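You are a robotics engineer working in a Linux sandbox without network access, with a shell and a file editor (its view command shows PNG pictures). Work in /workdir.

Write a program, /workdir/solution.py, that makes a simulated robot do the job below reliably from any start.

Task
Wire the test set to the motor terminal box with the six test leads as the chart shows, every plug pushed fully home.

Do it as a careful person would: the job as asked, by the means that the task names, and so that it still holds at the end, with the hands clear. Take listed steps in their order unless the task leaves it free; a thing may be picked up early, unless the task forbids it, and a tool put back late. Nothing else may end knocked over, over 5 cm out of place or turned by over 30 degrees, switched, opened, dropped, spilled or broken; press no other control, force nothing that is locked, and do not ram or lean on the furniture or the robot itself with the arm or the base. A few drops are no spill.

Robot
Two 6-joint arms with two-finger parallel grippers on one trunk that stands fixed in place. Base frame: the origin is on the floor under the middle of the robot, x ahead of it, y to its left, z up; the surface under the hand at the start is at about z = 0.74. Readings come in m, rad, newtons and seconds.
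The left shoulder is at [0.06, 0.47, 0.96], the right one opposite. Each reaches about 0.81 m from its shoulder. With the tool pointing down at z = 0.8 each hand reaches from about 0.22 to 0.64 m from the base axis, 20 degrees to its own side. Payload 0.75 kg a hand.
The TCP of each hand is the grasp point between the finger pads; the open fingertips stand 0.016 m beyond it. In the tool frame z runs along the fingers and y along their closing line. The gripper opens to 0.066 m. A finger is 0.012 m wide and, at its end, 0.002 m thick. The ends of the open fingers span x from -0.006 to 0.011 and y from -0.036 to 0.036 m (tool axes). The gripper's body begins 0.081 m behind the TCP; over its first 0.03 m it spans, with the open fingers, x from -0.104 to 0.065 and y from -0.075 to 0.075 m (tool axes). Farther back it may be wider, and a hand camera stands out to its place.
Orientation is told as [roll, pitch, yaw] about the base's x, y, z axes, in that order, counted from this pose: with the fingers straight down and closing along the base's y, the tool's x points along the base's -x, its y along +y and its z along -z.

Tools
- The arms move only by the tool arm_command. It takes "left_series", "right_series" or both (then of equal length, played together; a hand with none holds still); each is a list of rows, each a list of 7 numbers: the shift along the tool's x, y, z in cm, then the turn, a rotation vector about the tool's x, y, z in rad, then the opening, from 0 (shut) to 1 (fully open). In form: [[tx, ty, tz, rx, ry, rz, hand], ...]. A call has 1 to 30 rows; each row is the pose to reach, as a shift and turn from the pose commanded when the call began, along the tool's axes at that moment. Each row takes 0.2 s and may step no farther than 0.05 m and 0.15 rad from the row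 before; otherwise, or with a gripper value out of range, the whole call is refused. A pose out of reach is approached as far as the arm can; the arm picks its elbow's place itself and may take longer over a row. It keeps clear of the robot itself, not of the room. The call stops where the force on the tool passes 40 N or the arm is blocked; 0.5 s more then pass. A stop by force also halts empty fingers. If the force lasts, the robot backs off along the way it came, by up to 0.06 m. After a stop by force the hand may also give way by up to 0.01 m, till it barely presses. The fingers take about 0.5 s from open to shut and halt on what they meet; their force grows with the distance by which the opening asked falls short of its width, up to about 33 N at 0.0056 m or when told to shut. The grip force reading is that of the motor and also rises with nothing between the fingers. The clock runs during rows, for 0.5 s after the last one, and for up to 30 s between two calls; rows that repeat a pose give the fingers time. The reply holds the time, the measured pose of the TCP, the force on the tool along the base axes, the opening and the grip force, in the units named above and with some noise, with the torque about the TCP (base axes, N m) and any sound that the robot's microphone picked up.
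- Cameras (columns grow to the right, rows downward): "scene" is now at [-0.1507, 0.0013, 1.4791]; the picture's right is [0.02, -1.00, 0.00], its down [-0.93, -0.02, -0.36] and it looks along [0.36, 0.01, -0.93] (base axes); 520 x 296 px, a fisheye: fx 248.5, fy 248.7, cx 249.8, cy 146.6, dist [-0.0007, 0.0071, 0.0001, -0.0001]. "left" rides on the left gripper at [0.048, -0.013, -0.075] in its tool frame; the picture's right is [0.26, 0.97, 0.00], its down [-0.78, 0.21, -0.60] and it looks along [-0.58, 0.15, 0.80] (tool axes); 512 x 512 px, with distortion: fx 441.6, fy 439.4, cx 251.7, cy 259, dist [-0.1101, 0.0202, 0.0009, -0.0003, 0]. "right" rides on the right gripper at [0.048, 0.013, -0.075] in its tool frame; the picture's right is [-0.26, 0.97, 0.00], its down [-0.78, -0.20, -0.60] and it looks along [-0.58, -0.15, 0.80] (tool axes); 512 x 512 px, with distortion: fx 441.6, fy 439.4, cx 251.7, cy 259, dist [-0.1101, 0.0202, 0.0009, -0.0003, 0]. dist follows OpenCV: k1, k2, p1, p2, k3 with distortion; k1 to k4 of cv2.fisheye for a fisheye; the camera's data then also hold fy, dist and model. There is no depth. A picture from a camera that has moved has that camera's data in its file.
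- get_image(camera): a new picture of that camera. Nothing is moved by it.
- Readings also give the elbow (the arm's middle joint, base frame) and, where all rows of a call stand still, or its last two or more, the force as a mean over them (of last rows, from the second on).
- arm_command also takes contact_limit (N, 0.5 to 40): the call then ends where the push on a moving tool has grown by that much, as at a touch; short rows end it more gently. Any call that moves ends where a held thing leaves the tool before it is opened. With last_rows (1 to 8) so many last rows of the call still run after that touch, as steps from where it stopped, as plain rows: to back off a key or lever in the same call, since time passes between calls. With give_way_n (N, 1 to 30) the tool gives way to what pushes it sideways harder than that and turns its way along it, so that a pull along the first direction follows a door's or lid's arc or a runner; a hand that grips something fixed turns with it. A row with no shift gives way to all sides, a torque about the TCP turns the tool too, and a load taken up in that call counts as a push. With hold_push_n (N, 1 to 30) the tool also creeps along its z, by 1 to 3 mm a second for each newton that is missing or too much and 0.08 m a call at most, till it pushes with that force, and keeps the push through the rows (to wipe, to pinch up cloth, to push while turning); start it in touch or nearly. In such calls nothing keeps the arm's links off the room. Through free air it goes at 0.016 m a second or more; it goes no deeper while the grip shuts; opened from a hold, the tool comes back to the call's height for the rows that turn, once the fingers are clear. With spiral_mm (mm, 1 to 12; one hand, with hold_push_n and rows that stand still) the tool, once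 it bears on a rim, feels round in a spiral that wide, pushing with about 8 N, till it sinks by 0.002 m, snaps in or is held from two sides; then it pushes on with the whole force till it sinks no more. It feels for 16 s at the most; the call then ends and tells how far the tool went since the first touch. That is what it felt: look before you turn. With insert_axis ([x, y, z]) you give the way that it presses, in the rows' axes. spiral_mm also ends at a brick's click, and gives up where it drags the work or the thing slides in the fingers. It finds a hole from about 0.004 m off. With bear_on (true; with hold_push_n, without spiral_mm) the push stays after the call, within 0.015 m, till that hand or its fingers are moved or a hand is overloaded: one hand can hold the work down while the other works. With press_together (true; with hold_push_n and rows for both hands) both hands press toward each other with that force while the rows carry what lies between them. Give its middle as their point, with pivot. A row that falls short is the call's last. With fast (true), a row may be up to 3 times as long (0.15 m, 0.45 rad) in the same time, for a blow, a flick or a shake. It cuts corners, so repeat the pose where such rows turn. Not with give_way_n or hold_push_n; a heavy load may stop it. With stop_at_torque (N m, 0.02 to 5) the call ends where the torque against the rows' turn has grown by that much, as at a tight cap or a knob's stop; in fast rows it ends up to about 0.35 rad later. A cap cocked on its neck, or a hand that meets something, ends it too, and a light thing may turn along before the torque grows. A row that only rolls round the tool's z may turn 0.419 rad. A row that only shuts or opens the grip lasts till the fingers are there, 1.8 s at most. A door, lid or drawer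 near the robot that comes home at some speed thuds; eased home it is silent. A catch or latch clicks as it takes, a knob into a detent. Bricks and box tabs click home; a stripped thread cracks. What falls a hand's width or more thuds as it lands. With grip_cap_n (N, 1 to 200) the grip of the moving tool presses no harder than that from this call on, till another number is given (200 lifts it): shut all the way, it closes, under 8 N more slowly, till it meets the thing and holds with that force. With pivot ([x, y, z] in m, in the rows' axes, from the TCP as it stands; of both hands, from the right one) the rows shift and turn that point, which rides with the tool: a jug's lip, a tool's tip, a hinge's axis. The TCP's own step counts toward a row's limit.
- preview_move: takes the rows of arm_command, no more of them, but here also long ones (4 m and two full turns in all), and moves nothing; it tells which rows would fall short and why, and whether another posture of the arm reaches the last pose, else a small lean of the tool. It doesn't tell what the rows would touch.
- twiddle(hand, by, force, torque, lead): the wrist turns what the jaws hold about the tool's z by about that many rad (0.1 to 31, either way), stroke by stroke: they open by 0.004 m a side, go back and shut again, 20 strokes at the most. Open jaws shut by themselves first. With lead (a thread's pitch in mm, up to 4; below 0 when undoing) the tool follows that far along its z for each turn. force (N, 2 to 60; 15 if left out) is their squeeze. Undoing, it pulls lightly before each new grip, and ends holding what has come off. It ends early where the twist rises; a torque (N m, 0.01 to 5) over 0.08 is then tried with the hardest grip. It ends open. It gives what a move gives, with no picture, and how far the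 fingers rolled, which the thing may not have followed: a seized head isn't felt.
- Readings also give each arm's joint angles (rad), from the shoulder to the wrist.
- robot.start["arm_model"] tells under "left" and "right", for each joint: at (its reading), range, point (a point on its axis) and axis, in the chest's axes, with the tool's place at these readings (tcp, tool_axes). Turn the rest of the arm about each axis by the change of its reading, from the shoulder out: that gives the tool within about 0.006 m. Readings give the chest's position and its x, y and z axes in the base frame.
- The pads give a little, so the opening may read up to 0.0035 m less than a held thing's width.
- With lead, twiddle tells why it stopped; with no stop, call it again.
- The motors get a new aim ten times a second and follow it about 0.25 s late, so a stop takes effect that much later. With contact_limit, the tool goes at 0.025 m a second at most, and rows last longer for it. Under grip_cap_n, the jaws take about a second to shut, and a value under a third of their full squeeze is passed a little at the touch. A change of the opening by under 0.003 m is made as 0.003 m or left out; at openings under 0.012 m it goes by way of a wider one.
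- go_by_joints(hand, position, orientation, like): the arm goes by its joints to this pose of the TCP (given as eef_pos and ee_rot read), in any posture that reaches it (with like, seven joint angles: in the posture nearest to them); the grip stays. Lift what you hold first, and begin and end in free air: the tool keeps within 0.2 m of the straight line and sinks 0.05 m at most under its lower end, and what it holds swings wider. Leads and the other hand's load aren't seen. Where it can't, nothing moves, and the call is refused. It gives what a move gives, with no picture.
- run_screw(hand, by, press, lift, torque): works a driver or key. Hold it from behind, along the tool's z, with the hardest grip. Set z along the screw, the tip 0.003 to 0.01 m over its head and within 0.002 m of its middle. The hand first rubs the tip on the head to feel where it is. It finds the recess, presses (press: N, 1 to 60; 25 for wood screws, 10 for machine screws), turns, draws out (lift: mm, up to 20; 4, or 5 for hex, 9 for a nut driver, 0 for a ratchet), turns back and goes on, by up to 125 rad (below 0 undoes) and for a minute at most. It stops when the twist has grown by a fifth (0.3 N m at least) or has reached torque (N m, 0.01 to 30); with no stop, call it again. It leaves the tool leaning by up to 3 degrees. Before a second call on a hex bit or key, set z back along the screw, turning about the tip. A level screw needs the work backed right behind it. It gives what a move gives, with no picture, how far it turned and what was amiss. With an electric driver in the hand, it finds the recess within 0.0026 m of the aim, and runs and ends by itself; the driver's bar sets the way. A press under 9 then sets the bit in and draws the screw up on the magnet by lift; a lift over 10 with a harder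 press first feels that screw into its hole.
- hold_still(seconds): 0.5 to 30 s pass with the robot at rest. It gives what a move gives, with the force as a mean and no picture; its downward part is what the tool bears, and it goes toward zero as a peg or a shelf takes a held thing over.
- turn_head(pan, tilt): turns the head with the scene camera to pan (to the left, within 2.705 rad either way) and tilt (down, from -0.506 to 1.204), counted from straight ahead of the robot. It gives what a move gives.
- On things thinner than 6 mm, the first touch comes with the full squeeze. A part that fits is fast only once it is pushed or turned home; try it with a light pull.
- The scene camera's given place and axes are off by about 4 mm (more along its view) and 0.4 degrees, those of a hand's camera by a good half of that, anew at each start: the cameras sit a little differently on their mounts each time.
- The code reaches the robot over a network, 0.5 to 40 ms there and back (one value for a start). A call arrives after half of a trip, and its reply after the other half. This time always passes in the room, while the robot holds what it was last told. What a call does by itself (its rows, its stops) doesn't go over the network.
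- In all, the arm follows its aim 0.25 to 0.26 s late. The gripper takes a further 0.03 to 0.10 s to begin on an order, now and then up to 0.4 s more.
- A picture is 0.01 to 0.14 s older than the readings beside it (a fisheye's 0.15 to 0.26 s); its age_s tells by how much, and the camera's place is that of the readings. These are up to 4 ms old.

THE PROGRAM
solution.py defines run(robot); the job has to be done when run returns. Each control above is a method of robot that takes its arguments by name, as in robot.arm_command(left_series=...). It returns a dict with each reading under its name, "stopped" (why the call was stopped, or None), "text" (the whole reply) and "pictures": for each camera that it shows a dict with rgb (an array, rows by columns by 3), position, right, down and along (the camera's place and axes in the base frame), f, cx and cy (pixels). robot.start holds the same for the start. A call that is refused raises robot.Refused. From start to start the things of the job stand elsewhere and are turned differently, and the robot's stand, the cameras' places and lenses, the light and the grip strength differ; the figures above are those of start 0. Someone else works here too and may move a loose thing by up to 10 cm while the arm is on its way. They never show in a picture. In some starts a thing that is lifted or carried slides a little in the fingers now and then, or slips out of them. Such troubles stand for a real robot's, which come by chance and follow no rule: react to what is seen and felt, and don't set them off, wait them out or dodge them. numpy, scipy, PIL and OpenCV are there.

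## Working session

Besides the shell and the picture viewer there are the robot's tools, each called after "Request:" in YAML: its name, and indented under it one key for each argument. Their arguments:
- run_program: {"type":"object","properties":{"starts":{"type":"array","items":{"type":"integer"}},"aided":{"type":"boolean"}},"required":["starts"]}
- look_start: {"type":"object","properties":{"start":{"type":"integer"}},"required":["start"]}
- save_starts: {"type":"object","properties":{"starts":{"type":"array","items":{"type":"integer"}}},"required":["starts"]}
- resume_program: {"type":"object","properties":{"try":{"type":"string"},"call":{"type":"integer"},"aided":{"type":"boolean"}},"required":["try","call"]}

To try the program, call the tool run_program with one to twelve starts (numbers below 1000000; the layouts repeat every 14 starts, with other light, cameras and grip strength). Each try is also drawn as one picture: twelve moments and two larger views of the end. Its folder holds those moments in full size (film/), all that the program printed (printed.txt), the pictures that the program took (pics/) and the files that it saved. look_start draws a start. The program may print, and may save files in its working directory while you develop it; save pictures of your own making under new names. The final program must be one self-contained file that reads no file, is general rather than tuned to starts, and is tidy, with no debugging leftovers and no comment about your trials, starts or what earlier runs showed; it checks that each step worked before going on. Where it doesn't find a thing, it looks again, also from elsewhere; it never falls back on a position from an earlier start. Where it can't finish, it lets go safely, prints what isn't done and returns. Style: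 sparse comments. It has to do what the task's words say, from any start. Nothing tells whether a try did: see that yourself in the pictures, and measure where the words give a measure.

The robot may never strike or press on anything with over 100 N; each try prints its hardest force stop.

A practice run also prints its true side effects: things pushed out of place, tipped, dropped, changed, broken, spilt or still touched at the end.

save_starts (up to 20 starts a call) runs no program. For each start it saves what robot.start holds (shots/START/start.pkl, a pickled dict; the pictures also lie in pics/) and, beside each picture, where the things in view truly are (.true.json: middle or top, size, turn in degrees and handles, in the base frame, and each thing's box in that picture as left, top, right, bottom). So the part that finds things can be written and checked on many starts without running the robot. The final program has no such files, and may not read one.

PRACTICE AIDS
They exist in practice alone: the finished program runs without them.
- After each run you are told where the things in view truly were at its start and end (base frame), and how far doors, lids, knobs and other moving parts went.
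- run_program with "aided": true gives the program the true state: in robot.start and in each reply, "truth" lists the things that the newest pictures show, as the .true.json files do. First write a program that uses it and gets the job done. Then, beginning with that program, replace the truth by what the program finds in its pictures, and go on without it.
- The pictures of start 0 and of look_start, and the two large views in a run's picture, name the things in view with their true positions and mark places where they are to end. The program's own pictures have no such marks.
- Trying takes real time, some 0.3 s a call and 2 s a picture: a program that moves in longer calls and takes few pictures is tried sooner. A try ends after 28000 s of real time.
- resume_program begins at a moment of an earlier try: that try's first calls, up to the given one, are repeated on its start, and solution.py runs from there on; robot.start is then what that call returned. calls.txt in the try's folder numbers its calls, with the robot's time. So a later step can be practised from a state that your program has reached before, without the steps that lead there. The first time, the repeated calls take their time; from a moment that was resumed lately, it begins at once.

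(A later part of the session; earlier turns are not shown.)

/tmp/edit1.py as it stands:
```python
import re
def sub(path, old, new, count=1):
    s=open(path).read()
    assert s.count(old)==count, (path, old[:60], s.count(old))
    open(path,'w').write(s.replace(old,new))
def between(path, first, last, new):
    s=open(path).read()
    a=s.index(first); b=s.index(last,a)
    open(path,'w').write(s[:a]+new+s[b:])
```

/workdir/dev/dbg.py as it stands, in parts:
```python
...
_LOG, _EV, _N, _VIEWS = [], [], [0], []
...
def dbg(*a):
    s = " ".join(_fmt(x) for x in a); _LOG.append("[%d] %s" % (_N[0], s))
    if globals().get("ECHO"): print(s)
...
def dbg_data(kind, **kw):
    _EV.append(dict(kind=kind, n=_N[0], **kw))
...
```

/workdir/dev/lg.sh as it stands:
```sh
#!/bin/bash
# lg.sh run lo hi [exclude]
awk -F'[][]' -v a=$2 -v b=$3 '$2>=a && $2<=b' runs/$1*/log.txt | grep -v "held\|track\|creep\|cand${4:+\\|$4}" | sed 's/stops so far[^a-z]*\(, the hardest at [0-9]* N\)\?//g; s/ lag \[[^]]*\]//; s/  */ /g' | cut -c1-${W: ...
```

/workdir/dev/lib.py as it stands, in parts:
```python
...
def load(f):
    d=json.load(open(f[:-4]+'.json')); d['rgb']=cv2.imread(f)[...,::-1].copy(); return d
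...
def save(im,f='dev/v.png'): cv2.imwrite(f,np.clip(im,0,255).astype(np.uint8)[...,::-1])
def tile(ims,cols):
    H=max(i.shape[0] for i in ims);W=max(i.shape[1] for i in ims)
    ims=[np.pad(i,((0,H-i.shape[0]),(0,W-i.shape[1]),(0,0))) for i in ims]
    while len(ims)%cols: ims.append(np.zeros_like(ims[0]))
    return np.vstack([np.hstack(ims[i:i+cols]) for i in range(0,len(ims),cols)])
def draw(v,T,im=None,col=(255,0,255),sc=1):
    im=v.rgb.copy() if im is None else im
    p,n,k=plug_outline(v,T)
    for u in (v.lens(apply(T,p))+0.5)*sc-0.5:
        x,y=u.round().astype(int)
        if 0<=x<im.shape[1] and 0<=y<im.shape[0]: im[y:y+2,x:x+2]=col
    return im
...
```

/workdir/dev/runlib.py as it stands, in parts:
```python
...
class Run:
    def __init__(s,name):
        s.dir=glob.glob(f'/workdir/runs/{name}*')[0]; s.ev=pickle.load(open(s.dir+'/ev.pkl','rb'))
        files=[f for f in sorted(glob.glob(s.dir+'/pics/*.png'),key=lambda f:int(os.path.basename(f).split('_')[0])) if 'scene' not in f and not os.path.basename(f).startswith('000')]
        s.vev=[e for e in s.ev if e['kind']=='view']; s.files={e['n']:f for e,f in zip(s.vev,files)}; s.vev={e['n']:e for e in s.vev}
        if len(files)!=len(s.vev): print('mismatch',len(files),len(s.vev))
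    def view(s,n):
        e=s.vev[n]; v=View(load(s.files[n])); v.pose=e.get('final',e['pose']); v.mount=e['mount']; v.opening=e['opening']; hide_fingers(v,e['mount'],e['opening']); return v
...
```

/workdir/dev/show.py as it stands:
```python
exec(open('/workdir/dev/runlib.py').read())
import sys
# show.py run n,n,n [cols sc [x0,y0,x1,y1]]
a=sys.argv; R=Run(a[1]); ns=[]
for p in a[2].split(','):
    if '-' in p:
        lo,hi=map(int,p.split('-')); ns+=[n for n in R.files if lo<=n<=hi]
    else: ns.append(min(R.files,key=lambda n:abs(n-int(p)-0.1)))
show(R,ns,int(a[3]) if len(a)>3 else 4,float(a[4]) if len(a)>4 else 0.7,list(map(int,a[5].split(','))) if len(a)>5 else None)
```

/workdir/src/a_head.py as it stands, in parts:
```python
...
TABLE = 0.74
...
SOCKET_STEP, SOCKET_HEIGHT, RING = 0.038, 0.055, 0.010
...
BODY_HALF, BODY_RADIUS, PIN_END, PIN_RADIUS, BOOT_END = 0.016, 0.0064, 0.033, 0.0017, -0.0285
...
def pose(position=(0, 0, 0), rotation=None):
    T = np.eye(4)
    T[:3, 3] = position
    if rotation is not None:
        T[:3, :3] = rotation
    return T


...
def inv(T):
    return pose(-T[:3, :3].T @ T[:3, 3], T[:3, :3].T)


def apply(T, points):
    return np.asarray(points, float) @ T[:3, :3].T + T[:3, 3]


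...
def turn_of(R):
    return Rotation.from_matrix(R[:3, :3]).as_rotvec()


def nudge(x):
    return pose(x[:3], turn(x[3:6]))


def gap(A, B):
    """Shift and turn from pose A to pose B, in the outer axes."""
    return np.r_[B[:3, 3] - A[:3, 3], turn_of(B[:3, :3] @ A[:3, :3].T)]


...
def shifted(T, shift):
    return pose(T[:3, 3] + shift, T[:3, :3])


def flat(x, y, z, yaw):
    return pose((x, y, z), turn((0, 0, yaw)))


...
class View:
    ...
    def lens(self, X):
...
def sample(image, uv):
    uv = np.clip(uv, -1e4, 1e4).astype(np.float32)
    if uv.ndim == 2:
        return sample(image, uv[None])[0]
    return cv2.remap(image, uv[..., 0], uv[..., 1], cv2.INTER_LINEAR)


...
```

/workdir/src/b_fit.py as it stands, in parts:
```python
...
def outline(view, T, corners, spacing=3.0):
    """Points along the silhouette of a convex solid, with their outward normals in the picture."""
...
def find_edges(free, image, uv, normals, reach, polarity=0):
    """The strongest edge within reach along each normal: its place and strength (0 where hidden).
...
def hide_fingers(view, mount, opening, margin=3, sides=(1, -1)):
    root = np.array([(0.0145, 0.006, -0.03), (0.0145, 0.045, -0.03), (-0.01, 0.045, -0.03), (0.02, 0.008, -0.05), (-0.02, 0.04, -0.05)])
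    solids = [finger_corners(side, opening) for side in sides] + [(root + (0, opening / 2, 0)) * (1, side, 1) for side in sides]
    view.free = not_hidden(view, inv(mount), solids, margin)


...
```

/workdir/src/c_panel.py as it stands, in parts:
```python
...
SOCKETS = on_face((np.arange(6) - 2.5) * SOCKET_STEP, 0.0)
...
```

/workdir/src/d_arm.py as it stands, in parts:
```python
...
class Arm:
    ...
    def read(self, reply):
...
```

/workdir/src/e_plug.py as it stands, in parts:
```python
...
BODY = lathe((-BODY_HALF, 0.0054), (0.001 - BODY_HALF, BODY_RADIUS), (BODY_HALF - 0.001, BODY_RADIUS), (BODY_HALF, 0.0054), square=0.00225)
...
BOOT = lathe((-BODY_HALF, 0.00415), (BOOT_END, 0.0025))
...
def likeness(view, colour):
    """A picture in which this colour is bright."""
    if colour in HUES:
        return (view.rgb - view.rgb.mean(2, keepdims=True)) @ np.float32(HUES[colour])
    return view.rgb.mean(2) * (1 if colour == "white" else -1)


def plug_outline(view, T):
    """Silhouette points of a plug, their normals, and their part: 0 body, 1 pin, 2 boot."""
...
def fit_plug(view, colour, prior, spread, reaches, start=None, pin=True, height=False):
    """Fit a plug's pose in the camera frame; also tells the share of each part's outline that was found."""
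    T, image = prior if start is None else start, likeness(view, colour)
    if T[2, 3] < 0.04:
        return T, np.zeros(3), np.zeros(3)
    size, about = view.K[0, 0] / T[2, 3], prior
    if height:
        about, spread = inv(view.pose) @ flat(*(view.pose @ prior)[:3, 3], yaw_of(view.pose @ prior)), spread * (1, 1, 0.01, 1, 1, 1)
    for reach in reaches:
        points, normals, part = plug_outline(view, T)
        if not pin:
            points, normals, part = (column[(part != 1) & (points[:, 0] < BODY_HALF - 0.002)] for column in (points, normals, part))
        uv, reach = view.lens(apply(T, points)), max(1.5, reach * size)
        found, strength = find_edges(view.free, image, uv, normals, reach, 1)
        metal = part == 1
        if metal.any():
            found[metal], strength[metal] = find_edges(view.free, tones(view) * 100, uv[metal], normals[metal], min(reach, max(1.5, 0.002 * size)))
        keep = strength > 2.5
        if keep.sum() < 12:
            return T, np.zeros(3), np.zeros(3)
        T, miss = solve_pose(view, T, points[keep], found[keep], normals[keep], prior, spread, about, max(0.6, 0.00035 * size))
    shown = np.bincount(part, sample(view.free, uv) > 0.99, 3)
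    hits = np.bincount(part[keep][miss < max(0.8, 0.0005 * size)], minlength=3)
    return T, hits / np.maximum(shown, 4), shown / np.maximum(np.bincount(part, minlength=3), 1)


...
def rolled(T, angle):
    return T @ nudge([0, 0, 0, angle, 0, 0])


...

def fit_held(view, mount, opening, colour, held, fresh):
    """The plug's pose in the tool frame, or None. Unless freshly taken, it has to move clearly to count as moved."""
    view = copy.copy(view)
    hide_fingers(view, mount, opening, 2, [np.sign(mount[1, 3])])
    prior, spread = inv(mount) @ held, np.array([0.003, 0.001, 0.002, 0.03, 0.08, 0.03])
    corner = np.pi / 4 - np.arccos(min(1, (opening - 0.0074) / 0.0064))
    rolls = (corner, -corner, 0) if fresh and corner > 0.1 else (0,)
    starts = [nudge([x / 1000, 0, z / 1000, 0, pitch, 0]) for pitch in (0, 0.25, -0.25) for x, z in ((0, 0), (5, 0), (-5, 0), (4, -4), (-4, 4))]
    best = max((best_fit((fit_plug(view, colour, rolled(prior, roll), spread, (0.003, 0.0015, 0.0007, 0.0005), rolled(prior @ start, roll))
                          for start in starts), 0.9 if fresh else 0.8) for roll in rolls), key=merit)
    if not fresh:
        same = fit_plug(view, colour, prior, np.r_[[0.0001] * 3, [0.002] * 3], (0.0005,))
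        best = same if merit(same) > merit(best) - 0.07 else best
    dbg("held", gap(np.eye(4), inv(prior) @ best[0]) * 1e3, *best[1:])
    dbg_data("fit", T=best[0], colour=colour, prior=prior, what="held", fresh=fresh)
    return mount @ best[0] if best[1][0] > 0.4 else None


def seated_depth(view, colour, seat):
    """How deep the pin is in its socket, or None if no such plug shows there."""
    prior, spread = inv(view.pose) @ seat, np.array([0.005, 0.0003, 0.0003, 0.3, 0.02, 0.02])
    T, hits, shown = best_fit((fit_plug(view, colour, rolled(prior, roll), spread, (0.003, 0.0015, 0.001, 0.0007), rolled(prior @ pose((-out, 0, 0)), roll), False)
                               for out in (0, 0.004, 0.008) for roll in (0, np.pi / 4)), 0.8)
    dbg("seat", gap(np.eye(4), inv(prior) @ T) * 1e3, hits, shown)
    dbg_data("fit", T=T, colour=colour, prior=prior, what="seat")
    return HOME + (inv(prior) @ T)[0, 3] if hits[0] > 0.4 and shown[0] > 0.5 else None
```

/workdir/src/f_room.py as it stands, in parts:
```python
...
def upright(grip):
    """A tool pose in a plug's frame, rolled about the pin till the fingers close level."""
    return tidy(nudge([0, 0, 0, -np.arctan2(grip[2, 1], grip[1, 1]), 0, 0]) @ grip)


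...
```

```bash
cd /workdir && dev/lg.sh 014_start12 326 357 "mv" | cut -c1-100; awk -F'[][]' '$2>=322 && $2<=345' runs/014_start12/log.txt | grep held | cut -c1-110; python dev/show.py 014_start12 326,334,340,344,352,356 3 0.85
```

```text
[328] tip [-49.2 1.4 12.1] [-4.6 6.4 1.7] True
[330] tip [-26.6 0.8 -0.1] [-6.2 7.2 1.2] True
[332] tip [-18. 0.1 0.5] [-6.7 7.4 1.1] True
[334] tip [-10.7 1.6 -3.2] [-6.7 7.1 1.3] True
[336] tip [-6.5 -1.3 -0. ] [-6.9 7.8 1.3] True
[338] tip [-0.6 -0.5 1.5] [-7.4 7.5 1.4] True
[340] tip [4.9 1. 1.2] [-7. 7.8 1.4] True
[342] push 7 10.14 [-13.7 8.7 2.4]
[344] push 13 10.25 [-24.1 12. 3. ]
[346] push 18 10.25 [-26. 9.7 2.9]
[348] push 22 10.13 [-32.6 13.8 2.2]
[350] push 25 10.16 [-35.2 13.4 2. ]
[352] push 28 10.73 [-37. 13.2 2.1]
[354] push 31 33.97 [-23.9 3.1 3.1]
[357] seat [ 1.7 -0.3 -0. -624. -13.7 21.1] [0.2088 0. 0. ] [1. 0. 0.7]
[357] == seated white (0, 4) False None
[326] held [ 7.7  3.8 -7.9 54.8 35.6 20.1] [0.7 1.  0.8] [1. 1. 1.]
[328] held [   6.1    1.5   -3.1   27.2 -141.1  -13.2] [0.7264 0.4286 0.8421] [1. 1. 1.]
[330] held [ 0.0165  0.0286 -0.0047  0.208  -0.0628  0.2034] [0.6981 0.1429 0.7368] [1. 1. 1.]
[332] held [ 0.0095  0.0273 -0.017   0.2334 -0.0291  0.3126] [0.6887 0.5    0.7368] [1. 1. 1.]
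[334] held [ 1.7  0.4 -1.8 25.6 42.8 -4.9] [0.7115 0.5833 0.8235] [1. 1. 1.]
[336] held [ 0.0232 -0.0071  0.0392  0.1302 -0.5696 -0.3282] [0.7333 0.3846 0.8824] [1. 1. 1.]
[338] held [ -0.2  -0.    0.5  21.9 -38.    2.9] [0.7196 0.8571 0.7222] [1. 1. 1.]
[340] held [ 0.  -0.   0.   0.1 -0.1 -1.1] [0.7358 0.3333 0.7368] [1. 1. 1.]
```

View /workdir/dev/v.png

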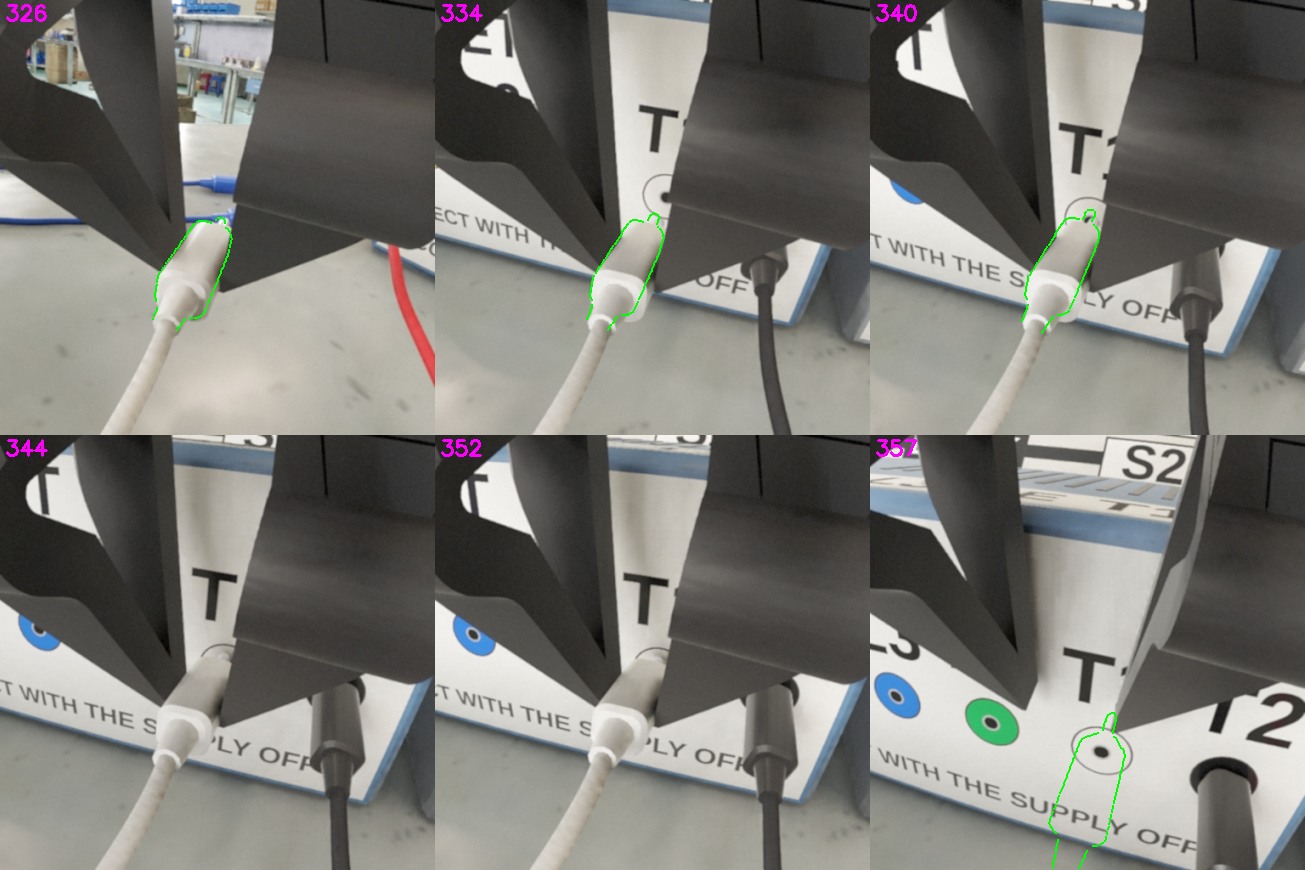

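```bash
cd /workdir && dev/lg.sh 014_start12 313 326 | sed 's/ q \[[^]]*\]//' | cut -c1-100; for r in "12 395 412" "12 450 470" "31 315 340"; do set -- $r; awk -F'[][]' -v a=$2 -v b=$3 '$2>=a && $2<=b' runs/014_start$1/log.txt | grep "held\|hover\|refit" | cut -c1-110 | head -7; done; python dev/show.py 014_start12 316-328 3 1.3 100,130,400,400
```

```text
[313] mv left [283.5 -4.3 871.5] F [ 1.9 -5.4 -2. ] op 0.0501 
[314] mv left [333.9 240. 891.1] F [ 5. -4.5 -1.8] op 0.0659 
[315] plugs white [([396.0, 246.0], 36, 0.82)]
[316] mv left [263.4 -26.2 890.2] F [-3.6 8.8 0.1] op 0.0659 
[317] plugs white [([337.0, -21.0], -22, 0.86), ([396.0, 246.0], 36, 0.82)]
[317] == direct white left [0.3963 0.2461] 36 (0, 4)
[318] mv left [377.2 231.8 792.3] F [ 0.4 -1. 2.6] op 0.024 
[319] refit [0.9 0.7 1. ] [1. 1. 1.] 0.8914
[319] hover [391.1 247. 746.3] 35.58 0.005291
[320] mv left [380.5 239.5 772.9] F [ 0.5 -1.2 2.7] op 0.024 
[321] refit [0.9 0.8 1. ] [1. 1. 1.] 0.9106
[321] hover [391.3 246.7 746.4] 35.77 0.0003164
[322] mv left [384.9 241.8 762.7] F [-13.7 6.5 23.2] op 0.0254 
[322] landed [-2.7 -2.3 4.9]
[323] mv left [384.9 241.5 763. ] F [-2.2 -0.5 3.8] op 0.0242 
[324] mv left [385.8 240.8 763. ] F [ 0.8 -1.8 0.3] op 0.0118 
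[325] mv left [367.9 229.7 803.5] F [ 2.2 -1.8 -4.5] op 0.0118 
[396] held [-0.0011 -0.0066 -0.032   0.0876 -0.2851  0.1942] [0.8351 0.1667 0.7778] [1. 1. 1.]
[451] refit [1.  0.7 1. ] [1. 1. 1.] 0.9313
[451] hover [394.2  36.6 750.5] -5.996 0.0001529
[457] held [ 8.8  4.8 -5.9 70.4 16.4 10.4] [0.9 1.  1. ] [1. 1. 1.]
[459] held [   2.5    0.9   -0.4   46.4 -383.8  -53.5] [0.6724 0.88   0.8   ] [1. 1. 1.]
[461] held [ -3.7  -0.9   1.1  19.8 229.9  36.3] [0.8241 0.8    0.6667] [1. 1. 1.]
[463] held [ 0.0169  0.0766  0.0275  0.1781 -0.0321  0.3225] [0.7685 0.1875 0.7727] [1. 1. 1.]
[465] held [0.0229 0.0295 0.0179 0.1678 0.0583 0.2393] [0.7685 0.1875 0.8182] [1. 1. 1.]
[315] held [ 0.0292 -0.0129  0.0575 -0.0217  0.196  -0.0347] [0.4 0.  1. ] [0.7 0.  1. ]
[317] held [  1.8   0.8   0.3   8.2 -37.2  12.9] [0.5079 0.     0.75  ] [0.7 0.  1. ]
[319] held [  4.1   0.6  -0.8  19.   21.  -39.6] [0.5 0.  1. ] [0.7 0.  1. ]
[321] held [  1.1   0.6  -0.8  11.9 -45.4  -9.6] [0.5672 0.     0.75  ] [0.7 0.  1. ]
[323] held [   2.8    1.4    0.4    6.4 -202.3   11.5] [0.6 1.  0.3] [0.8 0.6 1. ]
[325] held [0.0152 0.0211 0.0044 0.0683 0.0102 0.2254] [0.5195 0.6667 0.1765] [0.8 0.6 1. ]
[327] held [ -7.7  -2.5   3.6 -23.7  65.3  70.4] [0.5224 0.8333 0.2308] [0.7 1.  1. ]
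```

View /workdir/dev/v.png

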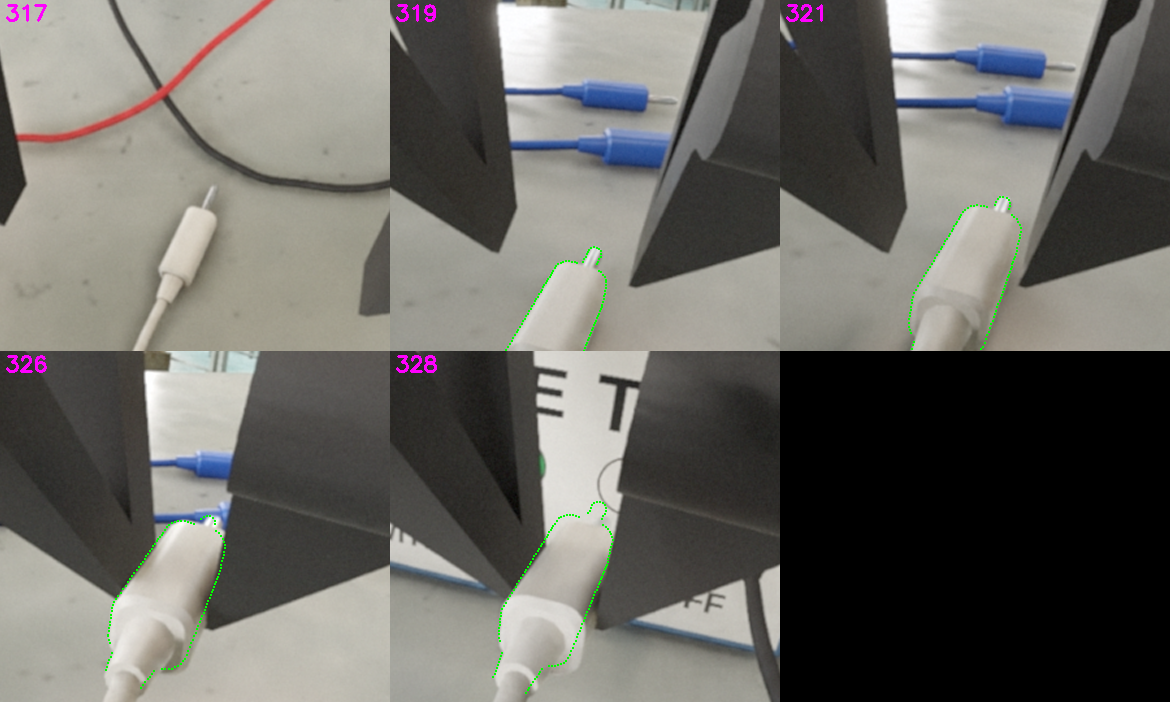

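```bash
cd /workdir && cat > dev/t31.py <<'E'
exec(open('/workdir/dev/runlib.py').read())
import re,time,sys
from multiprocessing import Pool
CH={"red": [(0, 0), (1, 1)], "yellow": [(0, 1), (1, 0)], "blue": [(0, 2), (1, 3)], "green": [(0, 3), (1, 2)], "white": [(0, 4), (1, 5)], "black": [(0, 5), (1, 4)]}
def seqs(R):
    out=[];fresh=False
    for e in R.ev:
        if e['kind']=='fit' and e['what']=='lying': fresh=True
        if e['kind']=='fit' and e['what']=='held':
            if fresh: out.append([])
            fresh=False; out[-1].append(e)
    return out
def one(a):
    name,cols=a; R=Run(name); log=open(R.dir+'/log.txt').read(); res=[]
    x=np.array(re.search(r'panels \[[^\]]*\] \[([^\]]*)\]',log).group(1).split(),float).reshape(2,3); P=[flat(a,b,TABLE+SOCKET_HEIGHT,c) for a,b,c in x]
    holes=np.vstack([apply(p,SOCKETS) for p in P]); snaps=[int(n) for n in re.findall(r'\[(\d+)\].*heard: snap',log)]
    for S in seqs(R):
        if S[0]['colour'] not in cols or S[0]['n']>1250: continue
        H=None; rec=[]; t=time.time()
        for k,e in enumerate(S[:14]):
            v=R.view(e['n'])
            if k==0: H=v.mount@e['prior']
            _LOG.clear(); N=fit_held(v,v.mount,v.opening,e['colour'],H,k==0)
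            if N is not None: H=N
            tool=v.pose@inv(v.mount); tips=[apply(tool@X,(PIN_END,0,0)) for X in (H,v.mount@e['T'])]; hole=holes[np.linalg.norm(holes-tips[1],axis=1).argmin()]
            rec.append((e['n'],H,v.mount@e['T'],N is None,tips[0]-hole,tips[1]-hole,_LOG[-1]))
        res.append((name,S[0]['colour'],rec,len(S)<=14 and any(0<n-S[-1]['n']<18 for n in snaps),(time.time()-t)/len(rec)))
    return res
if __name__=='__main__':
    names=[os.path.basename(d)+'/' for d in sorted(glob.glob('runs/01[24]_start*'))]; names=[n[:-1] for n in names]
    cols=sys.argv[1].split(',')
    with Pool(2) as p: r=sum(p.map(one,[(n,cols) for n in names]),[])
    pickle.dump(r,open('/tmp/held.pkl','wb'))
    tip=lambda H:apply(H,(PIN_END,0,0))*1e3
    for j,nm in((1,'new'),(2,'old')):
        sp=np.array([np.linalg.norm(np.ptp([tip(q[j]) for q in x[2]],axis=0)) for x in r if len(x[2])>3])
        lat=np.array([x[2][-1][3+j][1:]*1e3 for x in r if x[3]])
        print(nm,'n',len(sp),'spread',np.percentile(sp,[50,75,90,100]).round(1),'| in hole n',len(lat),'mean',lat.mean(0).round(2),'abs',np.percentile(np.linalg.norm(lat,axis=1),[50,90,100]).round(1),'|y|',np.percentile([abs(q[j][1,3])*1e3 for x in r for q in x[2]],[50,90,99,100]).round(1))
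    print('none',sum(q[3] for x in r for q in x[2]),'time',np.mean([x[4] for x in r]).round(2))
    for x in r:
        sp=np.linalg.norm(np.ptp([tip(q[1]) for q in x[2]],axis=0)); d=max(np.linalg.norm(tip(q[1])-tip(q[2])) for q in x[2])
        if sp>2.5 or d>3 or any(q[3] for q in x[2]): print(x[0][1:],x[1][:3],x[2][0][0],x[2][-1][0],'ok' if x[3] else '--','sp %.1f d %.1f'%(sp,d),'none',sum(q[3] for q in x[2]),(x[2][-1][4]*1e3).round(1))
E
sed -i "s#s.dir=glob.glob(f'/workdir/runs/{name}\*')\[0\]#s.dir=sorted(glob.glob(f'/workdir/runs/{name}*'))[0]#" dev/runlib.py; python dev/t31.py white | head -24
```

```text
new n 40 spread [ 0.4  7.5  8.8 19. ] | in hole n 23 mean [0.34 0.51] abs [0.6 0.8 1.4] |y| [0.2 2.2 5.8 6.2]
old n 40 spread [ 0.8  7.5  8.8 19. ] | in hole n 23 mean [0.36 0.46] abs [0.6 1.  1.4] |y| [0.2 1.5 5.8 6.2]
none 0 time 0.31
12_start0 whi 702 718 -- sp 1.6 d 11.3 none 0 [13.5  2.4 -4. ]
12_start1 whi 364 390 -- sp 11.7 d 0.0 none 0 [ 1.2 -0.1  1. ]
12_start2 whi 468 484 ok sp 7.8 d 8.0 none 0 [4.3 0.3 0.4]
12_start3 whi 383 403 ok sp 3.6 d 0.0 none 0 [5.5 1.  1. ]
12_start3 whi 430 444 -- sp 0.2 d 3.0 none 0 [ 1.2 -0.   1. ]
12_start5 whi 617 619 -- sp 2.7 d 2.3 none 0 [-41.8   0.3  17.1]
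12_start5 whi 638 654 -- sp 0.2 d 4.1 none 0 [1.1 0.6 1.5]
14_start10 whi 470 486 ok sp 7.7 d 0.0 none 0 [4.2 0.6 0.1]
14_start12 whi 326 340 -- sp 8.6 d 0.0 none 0 [4.9 0.8 1.2]
14_start12 whi 380 396 -- sp 9.2 d 0.0 none 0 [7.6 1.2 1.2]
14_start12 whi 457 473 -- sp 12.0 d 0.0 none 0 [7.6 1.3 0.2]
14_start13 whi 609 625 -- sp 7.4 d 0.0 none 0 [3.8 0.4 0.7]
14_start28 whi 483 501 -- sp 8.7 d 0.0 none 0 [3.8 0.3 0.5]
14_start29 whi 367 383 ok sp 7.6 d 0.0 none 0 [4.4 0.2 0.4]
14_start31 whi 311 337 -- sp 19.0 d 0.0 none 0 [ 1.3 -0.7  0.2]
14_start31 whi 379 405 -- sp 8.4 d 0.0 none 0 [ 2.6  0.2 -0.4]
14_start6 whi 445 465 ok sp 3.8 d 0.0 none 0 [4.1 0.1 0.6]
14_start6 whi 496 512 ok sp 3.4 d 0.0 none 0 [3.7 0.2 0.6]
```

```bash
cd /workdir && cat > dev/t32.py <<'E'
exec(open('/workdir/dev/runlib.py').read())
import sys
r=pickle.load(open('/tmp/held.pkl','rb')); out=[]; RS={}
for a in sys.argv[2:]:
    s,n=a.split(':'); name=('0'+s.replace('_','_start')); R=RS.setdefault(name,Run(name))
    q=min((q for x in r if x[0]==name for q in x[2]),key=lambda q:abs(q[0]-int(n))); v=R.view(q[0]); sc=1.5
    im=cv2.resize(v.rgb,None,fx=sc,fy=sc,interpolation=cv2.INTER_CUBIC); T=inv(v.mount)@q[1]
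    if sys.argv[1]=='1': draw(v,T,im,(0,200,0),sc)
    x,y=(v.lens(apply(T,(-0.004,0,0)))*sc).astype(int); h=135
    im=np.ascontiguousarray(np.pad(im,((h,h),(h,h),(0,0)))[y:y+2*h,x+25:x+2*h-25][::-1,::-1].clip(0,255).astype(np.uint8)); cv2.putText(im,f'{s}:{q[0]}',(3,16),0,0.55,(255,0,255),2); out.append(im)
save(tile(out,6))
E
python dev/t32.py 1 14_10:470 14_10:486 14_13:609 14_13:625 14_31:311 14_31:313 14_31:331 14_28:483 14_28:499 14_29:367 14_29:381 14_12:380 14_12:394 14_12:457 14_31:379 14_31:395 12_1:364 12_1:384
```

```text
(no output)
```

View /workdir/dev/v.png

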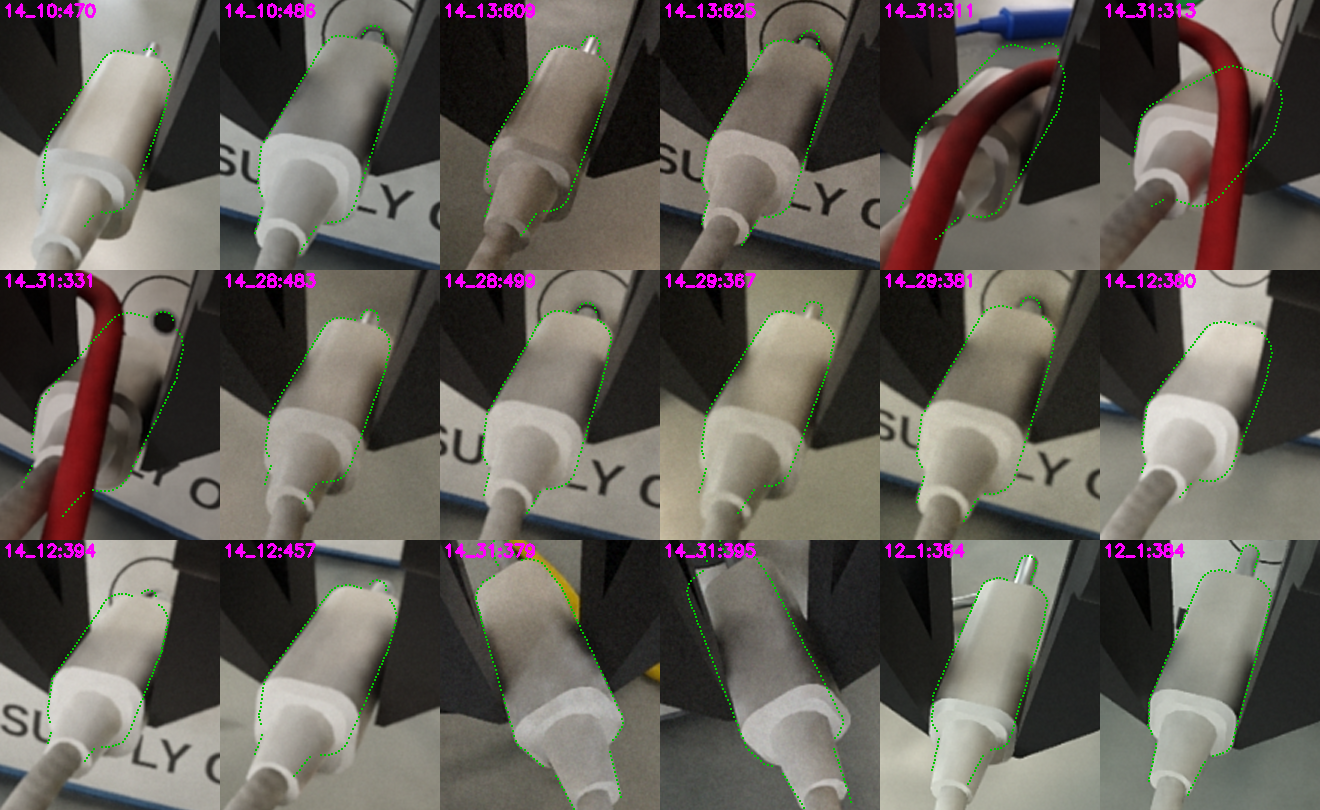

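```bash
cd /workdir && cp src/e_plug.py /tmp/e_plug_v3.py && python - <<'E'
exec(open('/tmp/edit1.py').read())
P='src/e_plug.py'
between(P,'def fit_held(','def seated_depth(','''def rear_edges(view, T):
    """Points and normals on the upper rims of the body's rear face and of the boot's two ends."""
    points, normals = [], []
    for ring in (BODY[16:32], BOOT[:16], BOOT[16:]):
        at, outward = outline(view, T, ring, 0.0006 * view.K[0, 0] / T[2, 3])
        ahead = view.lens(apply(T, at + (0.001, 0, 0))) - view.lens(apply(T, at))
        upper = (ahead * outward).sum(1) > 0
        points.append(at[upper])
        normals.append(outward[upper])
    return np.vstack(points), np.vstack(normals)


def edge_scores(view, slopes, T, shifts):
    """How well a plug's edges show at this pose, under each of these shifts along its own axes."""
    points, normals = (np.vstack(parts) for parts in zip(plug_outline(view, T)[:2], rear_edges(view, T)))
    uv = view.lens(apply(T, points + shifts[:, None]))
    slope, shown = sample(slopes, uv).reshape(*uv.shape, 2), sample(view.free, uv)
    across = np.abs((slope * normals[:, None]).sum(-1)).max(-1)
    along = np.abs((slope * normals[:, None, ::-1] * [1, -1]).sum(-1)).max(-1)
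    clear = (across - along).clip(0)
    return ((clear / (clear + SAT) - 0.3) * shown).mean(1) + 0.3


SAT = 0.015


def fit_held(view, mount, opening, colour, held, fresh):
    """The plug's pose in the tool frame, or None. It may have slid and tilted in the plane between the fingers."""
    view = copy.copy(view)
    hide_fingers(view, mount, opening, 2, [np.sign(mount[1, 3])])
    layers = (np.log(view.rgb.mean(2) + 15), likeness(view, colour) / 150)
    slopes = np.dstack([ndi.gaussian_filter(layer, 1.5, order=order) for layer in layers for order in ((0, 1), (1, 0))])
    plane = inv(upright(inv(held)))
    plane = inv(mount) @ shifted(plane @ flat(0, 0, 0, -np.arcsin(plane[1, 0] / np.sign(plane[1, 1]))), (0, -plane[1, 3], 0))
    corner = np.pi / 4 - np.arccos(min(1, (opening - 0.0074) / 0.0064))
    rolls = (corner, -corner, 0) if fresh and corner > 0.1 else (turn_of(inv(plane) @ inv(mount) @ held)[0],)
    shifts = np.array(list(itertools.product(np.arange(-10, 12.1, 1), [0], np.arange(-5, 7.1, 0.6)))) / 1000
    choices = []
    for pitch, roll in itertools.product(np.arange(-0.42, 0.43, 0.06), rolls):
        T = rolled(plane @ nudge([0, 0, 0, 0, pitch, 0]), roll)
        moves = shifts @ plane[:3, :3].T
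        scores = edge_scores(view, slopes, T, moves @ T[:3, :3]) - 0.1 * pitch ** 2 - 200 * (shifts ** 2).sum(1)
        choices.append((scores.max(), shifted(T, moves[scores.argmax()])))
    spread, fits = np.array([0.001, 0.0003, 0.001, 0.03, 0.04, 0.02]), []
    for _, T in sorted(choices, key=lambda choice: -choice[0])[:3]:
        fit = fit_plug(view, colour, T, spread, (0.0007, 0.0005))
        fits.append((edge_scores(view, slopes, fit[0], np.zeros((1, 3)))[0], fit))
    if not fresh:
        fit = fit_plug(view, colour, inv(mount) @ held, spread / 20, (0.0005,))
        fits.append((edge_scores(view, slopes, fit[0], np.zeros((1, 3)))[0] + 0.03, fit))
    score, best = max(fits, key=lambda fit: fit[0])
    dbg("held", gap(np.eye(4), inv(held) @ mount @ best[0]) * 1e3, *best[1:], np.array([f[0] for f in fits]).round(2))
    dbg_data("fit", T=best[0], colour=colour, prior=inv(mount) @ held, what="held", fresh=fresh)
    return mount @ best[0] if best[1][0] > 0.4 else None


''')
sub(P,'''        found, strength = find_edges(view.free, image, uv, normals, reach, 1)
        metal = part == 1
''','''        found, strength = find_edges(view.free, image, uv, normals, reach, 1)
        metal = (part == 1) | (colour == "white" and reach < 0.0008 * size)
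''')
E
python dev/t31.py white | head -24;  python dev/t32.py 1 14_10:470 14_10:486 14_13:609 14_13:625 14_31:311 14_31:313 14_31:331 14_28:483 14_28:499 14_29:367 14_29:381 14_12:380 14_12:394 14_12:457 14_31:379 14_31:395 12_1:364 12_1:384
```

```text
new n 40 spread [0.1 0.2 2.3 9.1] | in hole n 23 mean [0.26 0.6 ] abs [0.7 1.  1. ] |y| [0.1 0.2 0.8 0.8]
old n 40 spread [ 0.8  7.5  8.8 19. ] | in hole n 23 mean [0.36 0.46] abs [0.6 1.  1.4] |y| [0.2 1.5 5.8 6.2]
none 0 time 0.59
12_start1 whi 364 390 -- sp 0.2 d 10.2 none 0 [1.8 0.  0.7]
12_start2 whi 468 484 ok sp 0.1 d 8.1 none 0 [4.1 0.2 0.4]
12_start3 whi 298 298 -- sp 0.0 d 5.2 none 0 [-47.4  -2.8  -4.8]
12_start4 whi 551 551 -- sp 0.0 d 4.7 none 0 [-77.2  14.4  -0.3]
12_start5 whi 59 59 -- sp 0.0 d 6.7 none 0 [-54.1   9.8  -3.7]
12_start5 whi 638 654 -- sp 0.1 d 5.0 none 0 [0.3 0.7 1.7]
14_start10 whi 450 450 -- sp 0.0 d 5.5 none 0 [-74.2 -18.   -5.5]
14_start10 whi 470 486 ok sp 3.1 d 9.6 none 0 [2.5 0.1 0.8]
14_start12 whi 182 182 -- sp 0.0 d 14.7 none 0 [-98.4 -24.2  -9.3]
14_start12 whi 307 307 -- sp 0.0 d 3.9 none 0 [-184.9    3.1   -8.8]
14_start12 whi 326 340 -- sp 0.1 d 18.9 none 0 [-10.6  -4.6   8.6]
14_start12 whi 380 396 -- sp 9.1 d 23.0 none 0 [-9.7 -5.  15.1]
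14_start12 whi 439 439 -- sp 0.0 d 6.1 none 0 [-42.4  13.1  -2.6]
14_start12 whi 457 473 -- sp 3.4 d 15.7 none 0 [-3.7 -2.1  2.4]
14_start13 whi 361 361 -- sp 0.0 d 8.6 none 0 [-74.1 -14.7  -4.2]
14_start13 whi 587 587 -- sp 0.0 d 9.0 none 0 [-95.   41.5  -3.6]
14_start13 whi 609 625 -- sp 0.2 d 7.3 none 0 [3.8 0.  0.8]
14_start28 whi 483 501 -- sp 0.1 d 7.8 none 0 [3.9 0.2 0.5]
14_start29 whi 347 347 -- sp 0.0 d 5.5 none 0 [-161.4  -15.6   -6.7]
14_start29 whi 367 383 ok sp 0.1 d 8.0 none 0 [3.9 0.  0.6]
14_start31 whi 291 291 -- sp 0.0 d 11.8 none 0 [-52.6  -2.5  -4. ]
```

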